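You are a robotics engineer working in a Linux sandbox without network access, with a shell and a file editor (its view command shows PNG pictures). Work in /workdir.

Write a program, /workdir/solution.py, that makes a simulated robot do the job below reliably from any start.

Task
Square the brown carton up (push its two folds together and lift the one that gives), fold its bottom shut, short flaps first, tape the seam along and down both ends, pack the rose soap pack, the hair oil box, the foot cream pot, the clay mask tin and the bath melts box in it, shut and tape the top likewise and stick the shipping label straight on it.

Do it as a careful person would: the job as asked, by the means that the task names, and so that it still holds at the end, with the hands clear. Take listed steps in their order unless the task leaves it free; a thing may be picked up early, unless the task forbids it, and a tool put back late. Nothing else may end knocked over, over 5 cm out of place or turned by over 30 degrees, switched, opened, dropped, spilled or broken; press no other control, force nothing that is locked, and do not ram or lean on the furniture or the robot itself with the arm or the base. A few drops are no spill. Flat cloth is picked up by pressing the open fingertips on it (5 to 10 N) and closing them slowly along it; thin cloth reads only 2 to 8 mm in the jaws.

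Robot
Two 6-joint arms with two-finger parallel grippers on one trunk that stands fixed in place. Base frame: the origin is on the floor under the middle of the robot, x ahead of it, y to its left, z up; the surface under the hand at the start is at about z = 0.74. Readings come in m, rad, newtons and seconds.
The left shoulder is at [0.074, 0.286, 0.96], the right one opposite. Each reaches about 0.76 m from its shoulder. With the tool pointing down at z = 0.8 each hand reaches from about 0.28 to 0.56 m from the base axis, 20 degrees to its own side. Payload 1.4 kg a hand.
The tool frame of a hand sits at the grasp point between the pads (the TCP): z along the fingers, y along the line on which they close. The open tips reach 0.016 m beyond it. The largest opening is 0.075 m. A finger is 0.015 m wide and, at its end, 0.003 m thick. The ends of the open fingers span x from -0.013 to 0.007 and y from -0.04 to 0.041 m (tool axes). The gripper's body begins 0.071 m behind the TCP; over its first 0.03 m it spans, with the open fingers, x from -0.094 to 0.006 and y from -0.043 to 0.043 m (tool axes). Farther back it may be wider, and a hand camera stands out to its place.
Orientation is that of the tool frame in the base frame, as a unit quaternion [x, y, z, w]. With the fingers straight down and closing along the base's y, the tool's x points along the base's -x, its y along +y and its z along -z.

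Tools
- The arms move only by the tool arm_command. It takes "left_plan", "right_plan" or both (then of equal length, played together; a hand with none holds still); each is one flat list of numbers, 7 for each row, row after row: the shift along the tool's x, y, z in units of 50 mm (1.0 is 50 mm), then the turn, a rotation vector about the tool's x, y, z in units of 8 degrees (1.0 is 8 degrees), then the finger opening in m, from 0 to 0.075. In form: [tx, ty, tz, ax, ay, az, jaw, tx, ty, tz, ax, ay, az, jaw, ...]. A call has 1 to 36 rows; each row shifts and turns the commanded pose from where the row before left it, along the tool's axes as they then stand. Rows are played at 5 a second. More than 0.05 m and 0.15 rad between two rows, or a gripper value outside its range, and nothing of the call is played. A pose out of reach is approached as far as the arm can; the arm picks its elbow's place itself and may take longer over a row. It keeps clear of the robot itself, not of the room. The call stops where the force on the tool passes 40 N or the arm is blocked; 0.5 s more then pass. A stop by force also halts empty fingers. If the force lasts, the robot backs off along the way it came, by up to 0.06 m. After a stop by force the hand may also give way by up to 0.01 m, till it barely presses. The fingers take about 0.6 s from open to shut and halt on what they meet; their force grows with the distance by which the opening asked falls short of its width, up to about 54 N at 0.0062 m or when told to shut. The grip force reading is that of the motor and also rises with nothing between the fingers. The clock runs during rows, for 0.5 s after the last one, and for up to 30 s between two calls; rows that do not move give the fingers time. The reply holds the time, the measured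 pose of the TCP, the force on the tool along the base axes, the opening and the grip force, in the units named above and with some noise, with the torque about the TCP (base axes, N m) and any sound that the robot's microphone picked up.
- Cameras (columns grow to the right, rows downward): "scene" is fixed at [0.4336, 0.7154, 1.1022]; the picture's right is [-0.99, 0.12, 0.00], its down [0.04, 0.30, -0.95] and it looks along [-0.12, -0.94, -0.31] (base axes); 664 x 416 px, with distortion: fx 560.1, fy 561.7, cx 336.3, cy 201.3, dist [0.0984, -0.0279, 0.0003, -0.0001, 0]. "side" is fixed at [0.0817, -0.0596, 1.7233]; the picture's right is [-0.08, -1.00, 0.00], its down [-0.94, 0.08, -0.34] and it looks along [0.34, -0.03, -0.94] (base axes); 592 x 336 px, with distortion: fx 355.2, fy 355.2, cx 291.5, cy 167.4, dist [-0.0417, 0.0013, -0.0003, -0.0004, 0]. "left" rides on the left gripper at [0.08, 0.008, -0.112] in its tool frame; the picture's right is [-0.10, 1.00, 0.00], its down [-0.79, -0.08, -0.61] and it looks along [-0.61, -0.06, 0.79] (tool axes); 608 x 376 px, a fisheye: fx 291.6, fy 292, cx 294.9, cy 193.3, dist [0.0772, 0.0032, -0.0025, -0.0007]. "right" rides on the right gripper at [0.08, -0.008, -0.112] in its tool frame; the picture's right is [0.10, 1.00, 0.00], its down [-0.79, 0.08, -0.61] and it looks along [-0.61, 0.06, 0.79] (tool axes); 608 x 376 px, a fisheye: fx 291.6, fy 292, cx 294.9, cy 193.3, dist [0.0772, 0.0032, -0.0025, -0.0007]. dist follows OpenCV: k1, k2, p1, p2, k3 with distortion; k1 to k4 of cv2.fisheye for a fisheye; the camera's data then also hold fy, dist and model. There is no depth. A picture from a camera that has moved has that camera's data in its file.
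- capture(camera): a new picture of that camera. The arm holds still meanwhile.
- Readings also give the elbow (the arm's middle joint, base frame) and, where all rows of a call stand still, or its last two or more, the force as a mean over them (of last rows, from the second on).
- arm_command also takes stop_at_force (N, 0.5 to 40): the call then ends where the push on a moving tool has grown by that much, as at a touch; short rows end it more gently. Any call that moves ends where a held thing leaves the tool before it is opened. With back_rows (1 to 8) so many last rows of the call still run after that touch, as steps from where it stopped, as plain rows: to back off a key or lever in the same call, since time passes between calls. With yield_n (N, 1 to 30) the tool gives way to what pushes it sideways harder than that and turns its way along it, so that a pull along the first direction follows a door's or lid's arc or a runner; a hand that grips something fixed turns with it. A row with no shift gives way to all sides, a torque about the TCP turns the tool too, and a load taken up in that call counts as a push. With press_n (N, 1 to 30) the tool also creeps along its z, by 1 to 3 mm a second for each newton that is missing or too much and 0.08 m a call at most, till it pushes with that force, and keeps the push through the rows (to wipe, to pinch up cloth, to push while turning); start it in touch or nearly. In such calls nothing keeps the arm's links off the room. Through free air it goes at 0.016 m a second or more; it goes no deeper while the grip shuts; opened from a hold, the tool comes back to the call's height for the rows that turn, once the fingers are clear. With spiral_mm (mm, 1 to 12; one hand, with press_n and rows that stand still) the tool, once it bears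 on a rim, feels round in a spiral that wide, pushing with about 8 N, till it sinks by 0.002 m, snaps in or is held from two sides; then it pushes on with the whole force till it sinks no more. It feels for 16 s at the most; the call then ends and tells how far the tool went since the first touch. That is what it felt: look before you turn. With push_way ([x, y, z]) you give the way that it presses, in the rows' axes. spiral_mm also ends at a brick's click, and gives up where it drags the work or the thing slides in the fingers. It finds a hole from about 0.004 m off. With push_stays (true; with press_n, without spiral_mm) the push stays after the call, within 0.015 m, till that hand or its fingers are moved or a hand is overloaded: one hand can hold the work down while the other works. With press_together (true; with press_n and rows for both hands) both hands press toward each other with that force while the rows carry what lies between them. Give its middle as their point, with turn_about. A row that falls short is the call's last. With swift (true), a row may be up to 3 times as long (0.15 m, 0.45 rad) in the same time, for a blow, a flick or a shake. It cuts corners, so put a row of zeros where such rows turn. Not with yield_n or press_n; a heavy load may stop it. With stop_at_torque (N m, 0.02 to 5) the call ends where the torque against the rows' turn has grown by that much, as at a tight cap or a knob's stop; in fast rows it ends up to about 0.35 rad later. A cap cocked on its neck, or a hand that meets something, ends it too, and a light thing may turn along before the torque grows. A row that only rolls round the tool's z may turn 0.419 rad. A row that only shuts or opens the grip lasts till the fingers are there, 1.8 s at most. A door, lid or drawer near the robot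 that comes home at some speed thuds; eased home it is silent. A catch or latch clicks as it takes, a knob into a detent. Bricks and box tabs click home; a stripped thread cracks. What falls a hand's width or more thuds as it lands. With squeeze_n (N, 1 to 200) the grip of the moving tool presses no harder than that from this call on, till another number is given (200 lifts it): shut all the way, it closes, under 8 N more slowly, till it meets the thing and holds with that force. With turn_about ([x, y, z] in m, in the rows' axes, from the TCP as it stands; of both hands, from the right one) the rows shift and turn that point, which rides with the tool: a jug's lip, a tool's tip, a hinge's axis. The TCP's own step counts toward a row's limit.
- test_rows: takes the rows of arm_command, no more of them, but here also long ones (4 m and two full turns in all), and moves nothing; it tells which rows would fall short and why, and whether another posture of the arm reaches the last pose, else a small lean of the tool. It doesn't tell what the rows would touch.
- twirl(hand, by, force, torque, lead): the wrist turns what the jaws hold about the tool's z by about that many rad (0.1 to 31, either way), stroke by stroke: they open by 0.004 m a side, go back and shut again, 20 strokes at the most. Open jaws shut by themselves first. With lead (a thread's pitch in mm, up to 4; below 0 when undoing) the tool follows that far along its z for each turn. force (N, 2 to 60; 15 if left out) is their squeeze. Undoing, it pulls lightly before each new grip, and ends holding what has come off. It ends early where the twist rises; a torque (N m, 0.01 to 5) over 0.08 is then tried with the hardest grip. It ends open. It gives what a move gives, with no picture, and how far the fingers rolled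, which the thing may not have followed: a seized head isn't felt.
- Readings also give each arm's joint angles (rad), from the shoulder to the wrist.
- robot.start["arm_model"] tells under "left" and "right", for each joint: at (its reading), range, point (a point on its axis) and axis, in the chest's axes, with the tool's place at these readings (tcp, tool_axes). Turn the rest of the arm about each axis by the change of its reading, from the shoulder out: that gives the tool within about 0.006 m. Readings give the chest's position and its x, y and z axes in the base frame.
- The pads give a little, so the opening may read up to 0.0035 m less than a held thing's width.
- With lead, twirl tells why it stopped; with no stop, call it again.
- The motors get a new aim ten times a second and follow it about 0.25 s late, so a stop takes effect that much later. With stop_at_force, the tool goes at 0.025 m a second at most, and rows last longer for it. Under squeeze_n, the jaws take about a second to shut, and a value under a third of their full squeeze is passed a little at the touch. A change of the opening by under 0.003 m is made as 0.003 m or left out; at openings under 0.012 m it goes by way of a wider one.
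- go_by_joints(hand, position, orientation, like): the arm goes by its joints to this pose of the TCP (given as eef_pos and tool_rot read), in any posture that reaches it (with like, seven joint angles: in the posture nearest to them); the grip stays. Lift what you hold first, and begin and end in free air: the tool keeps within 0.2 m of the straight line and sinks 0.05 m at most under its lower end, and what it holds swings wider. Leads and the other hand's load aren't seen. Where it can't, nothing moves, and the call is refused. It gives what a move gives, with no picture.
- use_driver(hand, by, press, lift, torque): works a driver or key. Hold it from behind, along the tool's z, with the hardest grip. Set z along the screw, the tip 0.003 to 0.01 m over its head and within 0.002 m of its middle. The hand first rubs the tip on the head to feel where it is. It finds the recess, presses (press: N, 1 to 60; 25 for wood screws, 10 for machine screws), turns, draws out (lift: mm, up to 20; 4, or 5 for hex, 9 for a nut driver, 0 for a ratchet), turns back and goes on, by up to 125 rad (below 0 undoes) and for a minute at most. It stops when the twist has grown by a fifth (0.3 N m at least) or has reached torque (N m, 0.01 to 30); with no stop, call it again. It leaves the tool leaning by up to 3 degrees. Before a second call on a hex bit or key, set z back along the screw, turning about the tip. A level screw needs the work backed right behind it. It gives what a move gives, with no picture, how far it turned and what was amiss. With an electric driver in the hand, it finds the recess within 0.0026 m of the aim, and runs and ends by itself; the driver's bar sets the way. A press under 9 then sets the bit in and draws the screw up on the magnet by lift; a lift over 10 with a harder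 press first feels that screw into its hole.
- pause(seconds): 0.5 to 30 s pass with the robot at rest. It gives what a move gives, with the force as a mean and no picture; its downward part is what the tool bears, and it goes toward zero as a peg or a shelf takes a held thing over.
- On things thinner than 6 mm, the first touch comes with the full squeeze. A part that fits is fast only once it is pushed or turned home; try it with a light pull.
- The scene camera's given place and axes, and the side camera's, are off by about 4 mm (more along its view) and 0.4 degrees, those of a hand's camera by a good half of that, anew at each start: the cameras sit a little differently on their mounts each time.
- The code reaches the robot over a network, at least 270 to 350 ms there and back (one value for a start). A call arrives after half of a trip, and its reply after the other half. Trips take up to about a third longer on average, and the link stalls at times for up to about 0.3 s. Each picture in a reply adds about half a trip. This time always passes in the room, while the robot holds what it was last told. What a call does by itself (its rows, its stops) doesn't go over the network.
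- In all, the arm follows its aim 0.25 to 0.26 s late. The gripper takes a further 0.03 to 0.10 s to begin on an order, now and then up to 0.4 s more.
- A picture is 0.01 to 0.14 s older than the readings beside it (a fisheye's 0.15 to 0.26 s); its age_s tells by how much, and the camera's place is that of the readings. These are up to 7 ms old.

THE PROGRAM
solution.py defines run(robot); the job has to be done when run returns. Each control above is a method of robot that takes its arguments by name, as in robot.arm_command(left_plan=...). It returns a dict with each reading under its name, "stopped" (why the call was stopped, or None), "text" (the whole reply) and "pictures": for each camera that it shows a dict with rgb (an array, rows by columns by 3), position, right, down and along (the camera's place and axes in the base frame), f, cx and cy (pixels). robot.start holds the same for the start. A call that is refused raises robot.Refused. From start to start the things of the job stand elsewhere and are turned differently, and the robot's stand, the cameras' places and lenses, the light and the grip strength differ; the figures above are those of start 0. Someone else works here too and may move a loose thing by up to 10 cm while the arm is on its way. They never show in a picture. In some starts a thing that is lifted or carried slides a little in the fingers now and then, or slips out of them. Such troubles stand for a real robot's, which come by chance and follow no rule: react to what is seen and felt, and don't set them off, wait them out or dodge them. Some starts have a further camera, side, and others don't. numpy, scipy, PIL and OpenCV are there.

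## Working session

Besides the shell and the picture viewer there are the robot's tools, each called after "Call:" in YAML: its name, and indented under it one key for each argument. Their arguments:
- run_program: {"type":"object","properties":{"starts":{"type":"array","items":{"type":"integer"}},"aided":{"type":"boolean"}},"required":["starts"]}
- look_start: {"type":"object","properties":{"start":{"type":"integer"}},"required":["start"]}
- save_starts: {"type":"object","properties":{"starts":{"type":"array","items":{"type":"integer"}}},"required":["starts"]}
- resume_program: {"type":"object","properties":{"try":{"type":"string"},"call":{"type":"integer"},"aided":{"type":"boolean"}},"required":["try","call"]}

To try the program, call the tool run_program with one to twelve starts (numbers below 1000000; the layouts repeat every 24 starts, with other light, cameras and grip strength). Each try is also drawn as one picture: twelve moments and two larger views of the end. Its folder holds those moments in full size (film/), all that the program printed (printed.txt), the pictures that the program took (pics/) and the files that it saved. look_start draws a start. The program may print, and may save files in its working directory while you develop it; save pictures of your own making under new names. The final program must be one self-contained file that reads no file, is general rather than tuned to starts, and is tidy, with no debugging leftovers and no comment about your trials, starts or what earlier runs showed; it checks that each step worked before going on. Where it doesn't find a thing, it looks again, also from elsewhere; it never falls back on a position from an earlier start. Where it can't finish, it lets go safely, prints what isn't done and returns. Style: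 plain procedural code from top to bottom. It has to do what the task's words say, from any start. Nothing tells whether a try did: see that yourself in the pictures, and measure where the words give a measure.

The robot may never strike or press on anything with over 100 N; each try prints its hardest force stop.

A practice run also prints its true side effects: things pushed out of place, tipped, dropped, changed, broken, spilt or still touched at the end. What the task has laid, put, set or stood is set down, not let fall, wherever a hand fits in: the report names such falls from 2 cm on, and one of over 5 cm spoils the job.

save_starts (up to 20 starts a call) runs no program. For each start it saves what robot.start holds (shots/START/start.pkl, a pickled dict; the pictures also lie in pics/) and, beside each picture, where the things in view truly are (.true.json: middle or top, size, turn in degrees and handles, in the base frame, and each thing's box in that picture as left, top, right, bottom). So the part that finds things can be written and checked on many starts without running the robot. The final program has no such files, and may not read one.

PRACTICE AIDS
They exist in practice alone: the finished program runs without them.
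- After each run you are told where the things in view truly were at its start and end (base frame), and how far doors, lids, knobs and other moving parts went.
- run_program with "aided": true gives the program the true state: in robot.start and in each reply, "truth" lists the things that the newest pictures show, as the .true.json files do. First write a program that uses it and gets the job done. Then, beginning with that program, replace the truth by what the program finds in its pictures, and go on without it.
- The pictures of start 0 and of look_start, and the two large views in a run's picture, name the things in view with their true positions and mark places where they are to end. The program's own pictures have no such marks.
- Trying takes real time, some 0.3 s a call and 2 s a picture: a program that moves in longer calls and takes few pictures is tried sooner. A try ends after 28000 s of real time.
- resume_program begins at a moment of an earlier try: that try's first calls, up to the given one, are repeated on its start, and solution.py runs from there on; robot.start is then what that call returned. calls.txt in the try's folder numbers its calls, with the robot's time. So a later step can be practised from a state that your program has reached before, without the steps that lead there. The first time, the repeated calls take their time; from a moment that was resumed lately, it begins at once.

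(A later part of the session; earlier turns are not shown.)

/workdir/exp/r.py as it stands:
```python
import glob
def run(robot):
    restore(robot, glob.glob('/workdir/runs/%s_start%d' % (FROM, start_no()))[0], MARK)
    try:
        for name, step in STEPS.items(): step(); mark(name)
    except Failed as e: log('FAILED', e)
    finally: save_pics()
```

```bash
cd /workdir; ls; wc -l src/*.py; git -C src log --oneline | head -5; cat r.sh lg.sh build.py
```

```text
__pycache__
ba.py
ba2.py
body.py
build.py
cal.py
crop.py
dev.py
exp
fitter.py
gen_poses.py
geo.py
gunm.py
kin.py
last.sh
lg.sh
lib.py
model.py
off.py
pics
r.sh
runs
sh2.py
sheet.py
shots
solution.py
src
start0
steps.py
tab.py
tmp
tools_m.py
   70 src/dev.py
  225 src/p1_base.py
  130 src/p2_world.py
  247 src/p3_motion.py
   85 src/p4_vision.py
  199 src/p5_fit.py
  129 src/p6_things.py
  135 src/p7_survey.py
  129 src/p8_track.py
  161 src/p9a_square.py
   65 src/p9b_stand.py
  192 src/p9c_shut.py
  190 src/p9d_tape.py
 1957 total
#!/bin/bash
# r.sh FROM MARK "name=step,..."
cd /workdir; python3 build.py exp/r.py "FROM='$1';MARK='$2';STEPS=dict($3)"
#!/bin/bash
# lg.sh NNN [grep -v pattern]
cd /workdir; for d in $(ls -d runs/$1*); do echo "## $d"; grep -v "calibrate\|^found\|^travel\|STOPPED touch${2:+\|$2}" $d/log.txt | awk '/^     true/{sub(/^ +true/," T"); printf "%s",$0;next}{printf "\n%s",$0}' | tr -s ' ' | cut -c1-${W:-190} | tail -${N:-200}; echo; grep -A22 Traceback $d/printed.txt | tail -6; done
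"""build.py final | build.py EXP [text to add] | imported: load()"""
import sys,glob,re,os
os.chdir(os.path.dirname(os.path.abspath(__file__)))
def parts(): return ''.join(open(f).read() for f in sorted(glob.glob('src/p*.py')))
def dev(): return re.sub(r'#D ','',parts())+'\n'+open('src/dev.py').read()
open('lib.py','w').write(dev())
if __name__=='__main__':
    a=sys.argv[1:]
    if a and a[0]=='final': open('solution.py','w').write(re.sub(r'^ *#D .*\n','',parts(),flags=re.M).rstrip()+'\n')
    elif a: open('solution.py','w').write(dev()+'\n'+open(a[0]).read()+'\n'+'\n'.join(a[1:])+'\n')bash: git: command not found
```

```bash
cd /workdir; cat src/p1_base.py src/p2_world.py
```

```text
"""Square up a flat carton, shut and tape it, pack it, seal it and label it.

Poses are 4 x 4 matrices in the base frame. Lengths are in metres, and angles
in degrees except for the joints.
"""
import itertools
import re

import cv2
import numpy as np
from scipy.spatial.distance import cdist
from scipy.spatial.transform import Rotation

X, Y, Z = np.eye(3)
TABLE = 0.74
HANDS = ("left", "right")
OTHER = {"left": "right", "right": "left"}
SIDE = {"left": 1, "right": -1}
OPEN = 0.075

# What is known of the robot and of the room, kept up to date during the job.
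S = {}


class Failed(Exception):
    """A step could not be done."""


# ------------------------------------------------------------------ geometry

def unit(v):
    v = np.asarray(v, float)
    return v / (np.linalg.norm(v, axis=-1, keepdims=True) + 1e-12)


def cos(degrees):
    return np.cos(np.radians(degrees))


def sin(degrees):
    return np.sin(np.radians(degrees))


def wrap(degrees, period=360):
    return (degrees + period / 2) % period - period / 2


def turn(axis, degrees):
    k = np.cross(np.eye(3), unit(axis))
    a = np.asarray(degrees, float)[..., None, None]
    return np.eye(3) + sin(a) * k + (1 - cos(a)) * (k @ k)


def frame(p=(0, 0, 0), R=np.eye(3)):
    p = np.asarray(p, float)
    T = np.zeros(np.broadcast_shapes(p.shape[:-1], R.shape[:-2]) + (4, 4))
    T[..., :3, :3], T[..., :3, 3], T[..., 3, 3] = R, p, 1
    return T


def flat(x, y, yaw, z=0.0):
    """A level frame."""
    return frame(np.stack(np.broadcast_arrays(x, y, z), -1), turn(Z, yaw))


def heading(T):
    return np.degrees(np.arctan2(T[1, 0], T[0, 0]))


def nudge(six):
    """A frame from a shift and a rotation vector in degrees."""
    return frame(six[:3], Rotation.from_rotvec(np.radians(six[3:])).as_matrix())


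def inverse(T):
    return np.linalg.inv(T)


def apply(T, points):
    return np.asarray(points) @ np.swapaxes(T[..., :3, :3], -1, -2) + (
        T[..., None, :3, 3] if np.ndim(points) > 1 else T[..., :3, 3])


def shifted(T, by):
    return frame(by) @ T


def turned(T, point, axis, degrees):
    return frame(point, turn(axis, degrees)) @ frame(-np.asarray(point)) @ T


def apart(A, B):
    """Distance and angle between two poses."""
    angle = Rotation.from_matrix(A[:3, :3].T @ B[:3, :3]).magnitude()
    return np.linalg.norm(A[:3, 3] - B[:3, 3]), np.degrees(angle)


def blend(A, B, t):
    v = Rotation.from_matrix(A[:3, :3].T @ B[:3, :3]).as_rotvec()
    R = A[:3, :3] @ Rotation.from_rotvec(v * t).as_matrix()
    return frame(A[:3, 3] + (B[:3, 3] - A[:3, 3]) * t, R)


def pointing(z, x):
    """Tool axes with the fingers along z and the camera on the side of x."""
    z = unit(z)
    x = unit(x - z * np.dot(x, z))
    return np.c_[x, np.cross(z, x), z]


def tip_at(point, R, x=0.0, y=0.0):
    """The pose that puts the spot (x, y) of the fingers' end on a point."""
    return frame(point - R @ [x, y, 0.016], R)


def grid(*values):
    return np.array(list(itertools.product(*values)), float)


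# ---------------------------------------------------------------- kinematics

LINKS = np.array([[0, 0, 0], [0.02, 0, 0], [0, 0, 0.264], [0.245, 0, 0.06],
                  [0.074, 0, 0], [0, 0, 0]])
LOWEST = np.array([-2.583, -1.536, 0.035, -1.536, 0.035, -2.059])
HIGHEST = np.array([3.019, 2.059, 3.054, 1.536, 3.107, 2.059])
STIFFNESS = np.array([250, 280, 200, 16, 14.5, 8])
FLANGE = frame([0.1663, 0, -0.044], turn(Y, 90))


def arm_base(hand):
    return np.array([0.06, 0.3 * SIDE[hand], 0.96])


def chain(hand, q):
    """Tool pose, joint places and joint axes of the ideal arm."""
    side = SIDE[hand]
    angles = np.degrees(q) - [0, 0, 90, 0, 90, 0]
    p = arm_base(hand) + np.zeros(angles.shape[:-1] + (3,))
    R = turn(Z, 0 * angles[..., 0])
    places, axes = [], []
    for k, axis in enumerate((-side * Z, Y, Y, Y, side * Z, -side * X)):
        p = p + R @ LINKS[k]
        places.append(p)
        axes.append(R @ axis)
        R = R @ turn(axis, angles[..., k])
    return frame(p, R) @ FLANGE, np.stack(places, -2), np.stack(axes, -2)


def solve_arm(hand, T):
    """Joint angles of the ideal arm for a pose, and the stretch to spare."""
    side = SIDE[hand]
    x, z = T[..., :3, 0], T[..., :3, 2]
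    wrist = (T @ inverse(FLANGE))[..., :3, 3] - arm_base(hand)
    out = unit(wrist * [1, 1, 0])
    pitch = np.arctan2(-z[..., 2], (z * out).sum(-1))
    pitch = np.where(pitch < -2, pitch + 2 * np.pi, pitch)
    swing = np.arcsin(np.clip((z * np.cross(Z, out)).sum(-1), -1, 1))
    down = -np.sin(pitch)[..., None] * out - np.cos(pitch)[..., None] * Z
    roll = np.arctan2((np.cross(down, x) * z).sum(-1), (down * x).sum(-1))
    r = (wrist * out).sum(-1) - 0.02 - 0.074 * np.cos(pitch)
    h = wrist[..., 2] + 0.074 * np.sin(pitch)
    upper, fore = 0.264, np.hypot(0.245, 0.06)
    bend = np.arccos(np.clip(
        (r * r + h * h - upper ** 2 - fore ** 2) / (2 * upper * fore), -1, 1))
    shoulder = np.arctan2(r, h) - np.arctan2(
        fore * np.sin(bend), upper + fore * np.cos(bend))
    elbow = bend + np.arctan2(0.06, 0.245)
    q = np.stack([-side * np.arctan2(out[..., 1], out[..., 0]), shoulder, elbow,
                  pitch - shoulder - elbow + np.pi / 2, np.pi / 2 + side * swing,
                  -side * roll], -1)
    return q, upper + fore - np.hypot(r, h)


def joint_error(hand, q, fault):
    """How far the joints truly are from their readings: offset, sag and play."""
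    T, places, axes = chain(hand, q)
    lumps = np.concatenate([(places[..., 1:4, :] + places[..., 2:5, :]) / 2,
                            places[..., 4:5, :],
                            apply(T, [[-0.03, 0, -0.09]])], -2)
    weights = 9.81 * np.triu(np.ones((5, 5))) * [1.4, 1.0, 0.45, 0.4, 0.7]
    lever = weights @ lumps - weights.sum(1)[:, None] * places[..., 1:, :]
    torque = (np.cross(Z, lever) * axes[..., 1:, :]).sum(-1)
    error = np.zeros(np.shape(q)) + fault[:6]
    error[..., 1:] += fault[18:23] * torque + fault[23:28] * np.tanh(torque / 0.05)
    return np.radians(error)


def footing(hand, fault):
    """How the arm truly stands. Its readings are about right low in front of it."""
    trusted = frame([0.46, 0.29 * SIDE[hand], 0.78], pointing(-Z, -X))
    q = solve_arm(hand, trusted)[0]
    tool = chain(hand, q + joint_error(hand, q, fault))[0]
    return frame(trusted[:3, 3]) @ nudge(fault[6:12]) @ frame(-tool[:3, 3])


def true_chain(hand, q, fault=None):
    """Where the tool and the joints truly are at these readings."""
    fault = S["fault"][hand] if fault is None else fault
    T, places, _ = chain(hand, q + joint_error(hand, q, fault))
    base = footing(hand, fault)
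    return base @ T, apply(base, places)


def joints_for(hand, T):
    """The readings at which the tool truly has a pose, and the room left (rad)."""
    fault = S["fault"][hand]
    true, spare = solve_arm(hand, inverse(footing(hand, fault)) @ T)
    q = true - joint_error(hand, true, fault)
    low, high = np.minimum(q, true) - LOWEST, HIGHEST - np.maximum(q, true)
    return q, np.minimum(np.minimum(low, high).min(-1), 10 * spare)


def giving(hand, q, force, point):
    """How far the soft joints give to a force on a point of the tool frame."""
    T, places, axes = chain(hand, q)
    return np.cross(axes, apply(T, point)[..., None, :] - places) @ force / STIFFNESS


def loaded(hand, T, force, point):
    """The pose to ask of the soft joints so that at T a point pushes with a force."""
    q = joints_for(hand, T)[0]
    bent = q + giving(hand, q, force, apply(inverse(T), point))
    return T @ inverse(chain(hand, q)[0]) @ chain(hand, bent)[0]


# -------------------------------------------------------- shapes and clearance
# The robot and what it holds are balls (x, y, z, radius), and the things of the
# room are blocks (frame, half sizes, whether round).

HALF_LENGTH, HALF_WIDTH, HALF_HEIGHT = 0.105, 0.075, 0.048
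FLAP, BOARD = 0.075, 0.0035
WALLS = ("near", "right", "far", "left")
ROBOT_FRAME = [(frame([0, 0, 0.78]), np.array([0.15, 0.45, 0.10]), False)]


def block(x, y, z, T=np.eye(4), is_round=False):
    """The block that spans three ranges in a frame."""
    spans = np.array([x, y, z], float)
    return T @ frame(spans.mean(1)), np.abs(spans[:, 1] - spans[:, 0]) / 2, is_round


def moved(T, blocks):
    return [(T @ F, half, is_round) for F, half, is_round in blocks]


def carton_blocks(shear=90, upper=(0, 0, 0, 0), lower=(0, 0, 0, 0)):
    """Walls and flaps about the carton's middle: x along it, z through the tube."""
    slant = np.array([cos(shear), sin(shear), 0])
    a, b = HALF_LENGTH * X, HALF_WIDTH * slant
    blocks = []
    for k, (middle, along) in enumerate(((-b, X), (a, slant), (b, -X), (-a, -slant))):
        inward = np.cross(Z, along)
        wall = frame(middle - BOARD / 2 * inward, np.c_[along, inward, Z])
        half = (HALF_LENGTH, HALF_WIDTH)[k % 2]
        hinge = HALF_HEIGHT - 0.004 * (k % 2)
        thick = (-BOARD / 2, BOARD / 2)
        blocks.append(block((-half, half), thick, (-hinge, hinge), wall))
        half -= 0.003 * (k % 2)
        for up, angles in ((1, upper), (-1, lower)):
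            fold = wall @ frame(up * hinge * Z, turn(X, -up * angles[k]))
            blocks.append(block((-half, half), thick, (0, up * FLAP), fold))
    return blocks


def rod(a, b, radius, end_radius=None):
    end_radius = end_radius or radius
    n = int(np.linalg.norm(np.subtract(b, a)) / min(radius, end_radius)) + 2
    return np.c_[np.linspace(a, b, n), np.linspace(radius, end_radius, n)]


def hand_balls(opening):
    """Fingers, gripper body and camera in the tool frame."""
    finger = np.vstack([rod((0, 0, 0.011), (0, 0.012, -0.055), 0.007, 0.014),
                        rod((-0.002, 0, 0.011), (-0.042, 0.008, -0.04), 0.007, 0.014),
                        rod((-0.042, 0.01, -0.045), (-0.08, 0.014, -0.06), 0.014),
                        rod((-0.02, 0.012, -0.055), (-0.04, 0.012, -0.055), 0.015)])
    finger[:, 1] += opening / 2
    body = [rod((-0.074, y, -0.083), (-0.014, y, -0.083), 0.023)
            for y in (-0.025, 0, 0.025)]
    return np.vstack([finger, finger * [1, -1, 1, 1], *body,
                      rod((-0.044, 0, -0.11), (-0.044, 0, -0.18), 0.038),
                      rod((0, 0, -0.125), (0.07, 0, -0.122), 0.011),
                      [[0.085, 0, -0.119, 0.022]]])


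def put(T, balls):
    places = apply(T, balls[:, :3])
    return np.concatenate([places, np.broadcast_to(balls[:, 3:], places[..., :1].shape)], -1)


def arm_balls(hand, q, opening=None, with_load=True):
    """All balls of an arm at joint readings q (one posture or many)."""
    T, places = true_chain(hand, q)
    own = hand_balls(max(S["jaw"][hand], width(hand)) if opening is None else opening)
    if with_load and S["held"][hand] is not None:
        own = np.vstack([own, S["held"][hand]])
    t = np.linspace(0, 1, 7)[:, None]
    links = np.concatenate([places[..., [k], :] * (1 - t) + places[..., [k + 1], :] * t
                            for k in (1, 2, 3)], -2)
    links = np.concatenate([links, np.full(links[..., :1].shape, 0.047)], -1)
    return np.concatenate([put(T, own), links], -2)


def block_gap(balls, blocks):
    gap = np.full(balls.shape[:-2], 1.0)
    for T, half, is_round in blocks:
        local = np.abs((balls[..., :3] - T[:3, 3]) @ T[:3, :3])
        if is_round:
            local[..., 0], local[..., 1] = np.hypot(local[..., 0], local[..., 1]), 0
        out = local - half
        away = np.linalg.norm(np.maximum(out, 0), axis=-1) + np.minimum(out.max(-1), 0)
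        gap = np.minimum(gap, (away - balls[..., 3]).min(-1))
    return gap


def ball_gap(balls, others):
    each = balls.reshape(-1, 4)
    gaps = (cdist(each[:, :3], others[:, :3]) - others[:, 3]).min(1) - each[:, 3]
    return gaps.reshape(balls.shape[:-1]).min(-1)


def clearance(hand, q, opening=None, skip=()):
    """The gap between an arm and all that is not named in skip."""
    balls = arm_balls(hand, q, opening)
    blocks = [b for name, some in S["things"].items() if name not in skip for b in some]
    gap = block_gap(balls, blocks + ROBOT_FRAME)
    if "table" not in skip:
        gap = np.minimum(gap, (balls[..., 2] - balls[..., 3]).min(-1) - TABLE)
    if "arm" not in skip:
        gap = np.minimum(gap, ball_gap(balls, arm_balls(OTHER[hand], joints(OTHER[hand]))))
    return gap


def ease(hand, poses, opening=None, skip=()):
    """How comfortable each pose is, in metres of clearance or of reach."""
    q, room = joints_for(hand, np.asarray(poses))
    return np.minimum(room * 0.1, clearance(hand, q, opening, skip))


def choose(hand, poses_of, options, opening=None, skip=(), enough=0.015):
    """The first option whose poses are all comfortable, or else the best one."""
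    best, chosen = -np.inf, None
    for option in options:
        poses = np.array(poses_of(*option))
        if joints_for(hand, poses)[1].min() * 0.1 <= best:
            continue
        score = ease(hand, poses, opening, skip).min()
        if score > best + 0.001:
            best, chosen = score, tuple(option)
        if best >= enough:
            break
    #D log("choose", hand, poses_of.__name__, np.array(chosen), "ease %.3f" % best)
    return chosen, best
```

```bash
cd /workdir; cat src/p3_motion.py
```

```text
# -------------------------------------------------------------------- motion

def joints(hand):
    reading = S["reading"]
    T = frame(reading[hand + "_eef_pos"],
              Rotation.from_quat(reading[hand + "_tool_rot"]).as_matrix())
    return solve_arm(hand, T)[0]


def pose(hand):
    return true_chain(hand, joints(hand))[0]


def width(hand):
    return S["reading"][hand + "_width"]


def force(hand):
    return np.array(S["reading"][hand + "_force"])


def rebase(hand):
    """Take the place where the arm stands as the place where it is told to be."""
    S["sent"][hand] = chain(hand, joints(hand))[0]
    S["aim"][hand] = pose(hand)
    S["trim"][hand] = np.zeros(6)


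def note(reply):
    S["reading"] = reply
    S["heard"] += [line for line in reply["text"].splitlines() if line.startswith("heard")]


def play(paths, **options):
    """Run through joint readings, row by row. Tells whether all rows were played."""
    done, total = 0, len(next(iter(paths.values())))
    while done < total:
        rows = {}
        for hand, path in paths.items():
            q = np.array(path[done:done + 35])
            q += S["trim"][hand] + giving(hand, q, *S["weight"][hand])
            poses = list(chain(hand, np.clip(q, LOWEST + 0.005, HIGHEST - 0.005))[0])
            rows[hand + "_plan"] = []
            for T in poses:
                step = inverse(S["sent"][hand]) @ T
                shift = step[:3, 3] / 0.05
                spin = Rotation.from_matrix(step[:3, :3]).as_rotvec(degrees=True) / 8
                shift, spin = (v / max(1, np.linalg.norm(v) / 0.995) for v in (shift, spin))
                rows[hand + "_plan"] += [*shift.tolist(), *spin.tolist(), S["jaw"][hand]]
                S["sent"][hand] = S["sent"][hand] @ nudge(np.r_[shift * 0.05, spin * 8])
        note(S["robot"].arm_command(**rows, **options))
        why = S["reading"]["stopped"]
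        if not why:
            done += len(poses)
        elif "left the tool" in why and all(S["held"][hand] is None for hand in paths):
            done += max(1, min(len(poses) - 1, int(re.search(r"row (\d+)", why + " row 1")[1]) - 1))
            for hand in paths:
                S["sent"][hand] = chain(hand, joints(hand))[0]
        else:
            for hand in paths:
                rebase(hand)
            return False
    return True


def move(left=None, right=None, step=0.025, **options):
    """Move one hand or both in straight lines through a pose or a list of poses."""
    ways = {hand: np.reshape(way, (-1, 4, 4))
            for hand, way in zip(HANDS, (left, right)) if way is not None}
    dense = {hand: [] for hand in ways}
    for goals in zip(*ways.values()):
        sizes = np.array([apart(S["aim"][h], T) for h, T in zip(ways, goals)])
        rows = int((sizes / [step, min(6, step * 400)]).max()) + 1
        for hand, T in zip(ways, goals):
            dense[hand] += [blend(S["aim"][hand], T, (k + 1) / rows) for k in range(rows)]
            S["aim"][hand] = T
    paths = {}
    for hand, poses in dense.items():
        q, room = joints_for(hand, np.array(poses))
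        #D check_path(hand, q, room)
        if room.min() < -0.25:
            for each in ways:
                rebase(each)
            raise Failed("a place is out of reach of the %s arm" % hand)
        paths[hand] = np.clip(q, LOWEST, HIGHEST)
    return play(paths, **options)


def settle(*hands, within=0.0015):
    """In free air, trim the joints' aims until the hands are where they should be."""
    for _ in range(2):
        paths = {}
        for hand in hands:
            distance, angle = apart(pose(hand), S["aim"][hand])
            if distance > within or angle > 1.2:
                q = joints_for(hand, S["aim"][hand])[0]
                trim = S["trim"][hand] + 0.8 * (q - joints(hand))
                S["trim"][hand] = np.clip(trim, -0.04, 0.04)
                paths[hand] = [q, q]
        if paths:
            play(paths)


def go(hand, way, **options):
    """Move in straight lines to a free place and arrive there exactly."""
    done = move(**{hand: way}, **options)
    if done:
        settle(hand)
    return done


def slide(hand, by, **options):
    return move(**{hand: shifted(S["aim"][hand], by)}, **options)


def touch(hand, point, R, spot=(0, 0), push=None):
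    """The pose that puts a spot of the fingers' end on a point, and makes it push."""
    T = tip_at(point, R, *spot)
    return T if push is None else loaded(hand, T, push, point)


def reaching(hand, point, R, spot=(0, 0), push=None):
    """As touch, but leaning about the line of the fingertips as far as the reach asks."""
    leans = np.arange(-40, 41)
    options = turn(R[:, 1], leans) @ R
    room = joints_for(hand, tip_at(point, options, *spot))[1]
    best = np.argmax(np.minimum(room, 0.1) - 0.001 * np.abs(leans))
    return touch(hand, point, options[best], spot, push)


def feel(hand, way, push=7):
    """Go along a way until something is touched. Tells whether it was."""
    return not slide(hand, way, step=0.005, stop_at_force=push)


def grip(hand, opening, **options):
    S["jaw"][hand] = opening
    note(S["robot"].arm_command(**{hand + "_plan": [0.0] * 6 + [opening]}, **options))
    if S["reading"]["stopped"]:
        rebase(hand)


def carry(hand, balls=None, newtons=0.0, middle=Z):
    """Note what a hand holds: its balls, its weight and its middle in the tool frame."""
    S["held"][hand], S["weight"][hand] = balls, (newtons * Z, middle)


def wait(seconds):
    note(S["robot"].pause(seconds=seconds))


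def joint_line(hand, a, b):
    """Postures from a to b, close enough together to be rows."""
    steps = np.diff(chain(hand, np.linspace(a, b, 21))[0], axis=0)
    shift = np.linalg.norm(steps[:, :3, 3], axis=1).max()
    spin = np.linalg.norm(steps[:, :3, :3], axis=(1, 2)).max() / np.sqrt(2)
    rows = max(20 * shift / 0.035, 20 * spin / 0.135, np.abs(b - a).max() / 0.13)
    return np.linspace(a, b, int(rows) + 2)[1:]


def plan(hand, start, goal, opening, skip):
    """Corner postures of a free way, found by growing a tree from each end."""
    ends = np.array([start, goal])
    tight = clearance(hand, ends, opening, skip) - 0.003

    def free(a, b):
        q = joint_line(hand, a, b)
        needed = (tight + 0.04 * cdist(q, ends)).min(1)
        return (clearance(hand, q, opening, skip) > np.minimum(needed, 0.025)).all()

    def way_back(tree, k):
        return [] if k is None else [tree[k][0]] + way_back(tree, tree[k][1])

    def nearest(tree, q):
        return int(cdist([q], [node for node, _ in tree]).argmin())

    random = np.random.default_rng(0)
    trees = [[(start, None)], [(goal, None)]]
    way = [start, goal] if free(start, goal) else None
    for k in range(1500):
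        if way:
            break
        mine, theirs = trees[k % 2], trees[1 - k % 2]
        middle = start + (goal - start) * random.random() - [0, 0.15, 0.1, 0, 0, 0]
        sample = np.clip(random.normal(middle, 0.3 + k / 1500), LOWEST + 0.05, HIGHEST - 0.05)
        sample[2] = max(sample[2], 0.4)
        i = nearest(mine, sample)
        towards = sample - mine[i][0]
        q = mine[i][0] + towards * min(1, random.uniform(0.1, 0.8) / np.linalg.norm(towards))
        if free(mine[i][0], q):
            mine.append((q, i))
            j = nearest(theirs, q)
            if free(q, theirs[j][0]):
                way = way_back(mine, len(mine) - 1)[::-1] + way_back(theirs, j)
                way = way[::-1] if k % 2 else way
    if not way:
        raise Failed("no free way for the %s arm" % hand)
    corners = [0]
    while corners[-1] < len(way) - 1:
        i = corners[-1]
        corners.append(next(j for j in range(len(way) - 1, i, -1)
                            if j == i + 1 or free(way[i], way[j])))
    return [way[i] for i in corners]


def travel(hand, goal, opening=None, skip=(), exact=True):
    """Go round everything to a pose in free air."""
    end, room = joints_for(hand, goal)
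    if room < -0.1:
        raise Failed("a place is out of reach of the %s arm" % hand)
    widest = max(width(hand), S["jaw"][hand], opening or 0)
    if opening is not None:
        S["jaw"][hand] = opening
    for _ in range(3):
        start = joints_for(hand, S["aim"][hand])[0]
        corners = plan(hand, start, np.clip(end, LOWEST, HIGHEST), widest, skip)
        path = [q for a, b in zip(corners, corners[1:]) for q in (*joint_line(hand, a, b), b)]
        S["aim"][hand] = goal
        #D log("travel", hand, len(corners), "corners", len(path), "rows")
        if play({hand: path}):
            if exact:
                settle(hand)
            return
        slide(hand, 0.02 * Z)
    raise Failed("the %s arm is held up on its way" % hand)


def park(hand):
    """Take a hand out of the way and out of the pictures."""
    T = frame([0.24, 0.42 * SIDE[hand], 1.03], pointing([0.3, 0.1 * SIDE[hand], -1], -X))
    if apart(S["aim"][hand], T)[0] > 0.02:
        travel(hand, T, exact=False)


def begin(robot):
    S.clear()
    S.update(robot=robot, reading=robot.start, heard=[], things={}, places={},
             sent={}, aim={}, trim={}, mount={}, fixed={}, white={}, busy=[],
             fault=dict.fromkeys(robot.start["pictures"], np.zeros(6)),
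             jaw=dict.fromkeys(HANDS, OPEN), held=dict.fromkeys(HANDS),
             weight=dict.fromkeys(HANDS, (0 * Z, Z)))
    S["fault"].update(left=USUAL_FAULT, right=USUAL_FAULT)
    for hand in HANDS:
        rebase(hand)
        S["mount"][hand] = inverse(pose(hand)) @ given_frame(robot.start["pictures"][hand])
```

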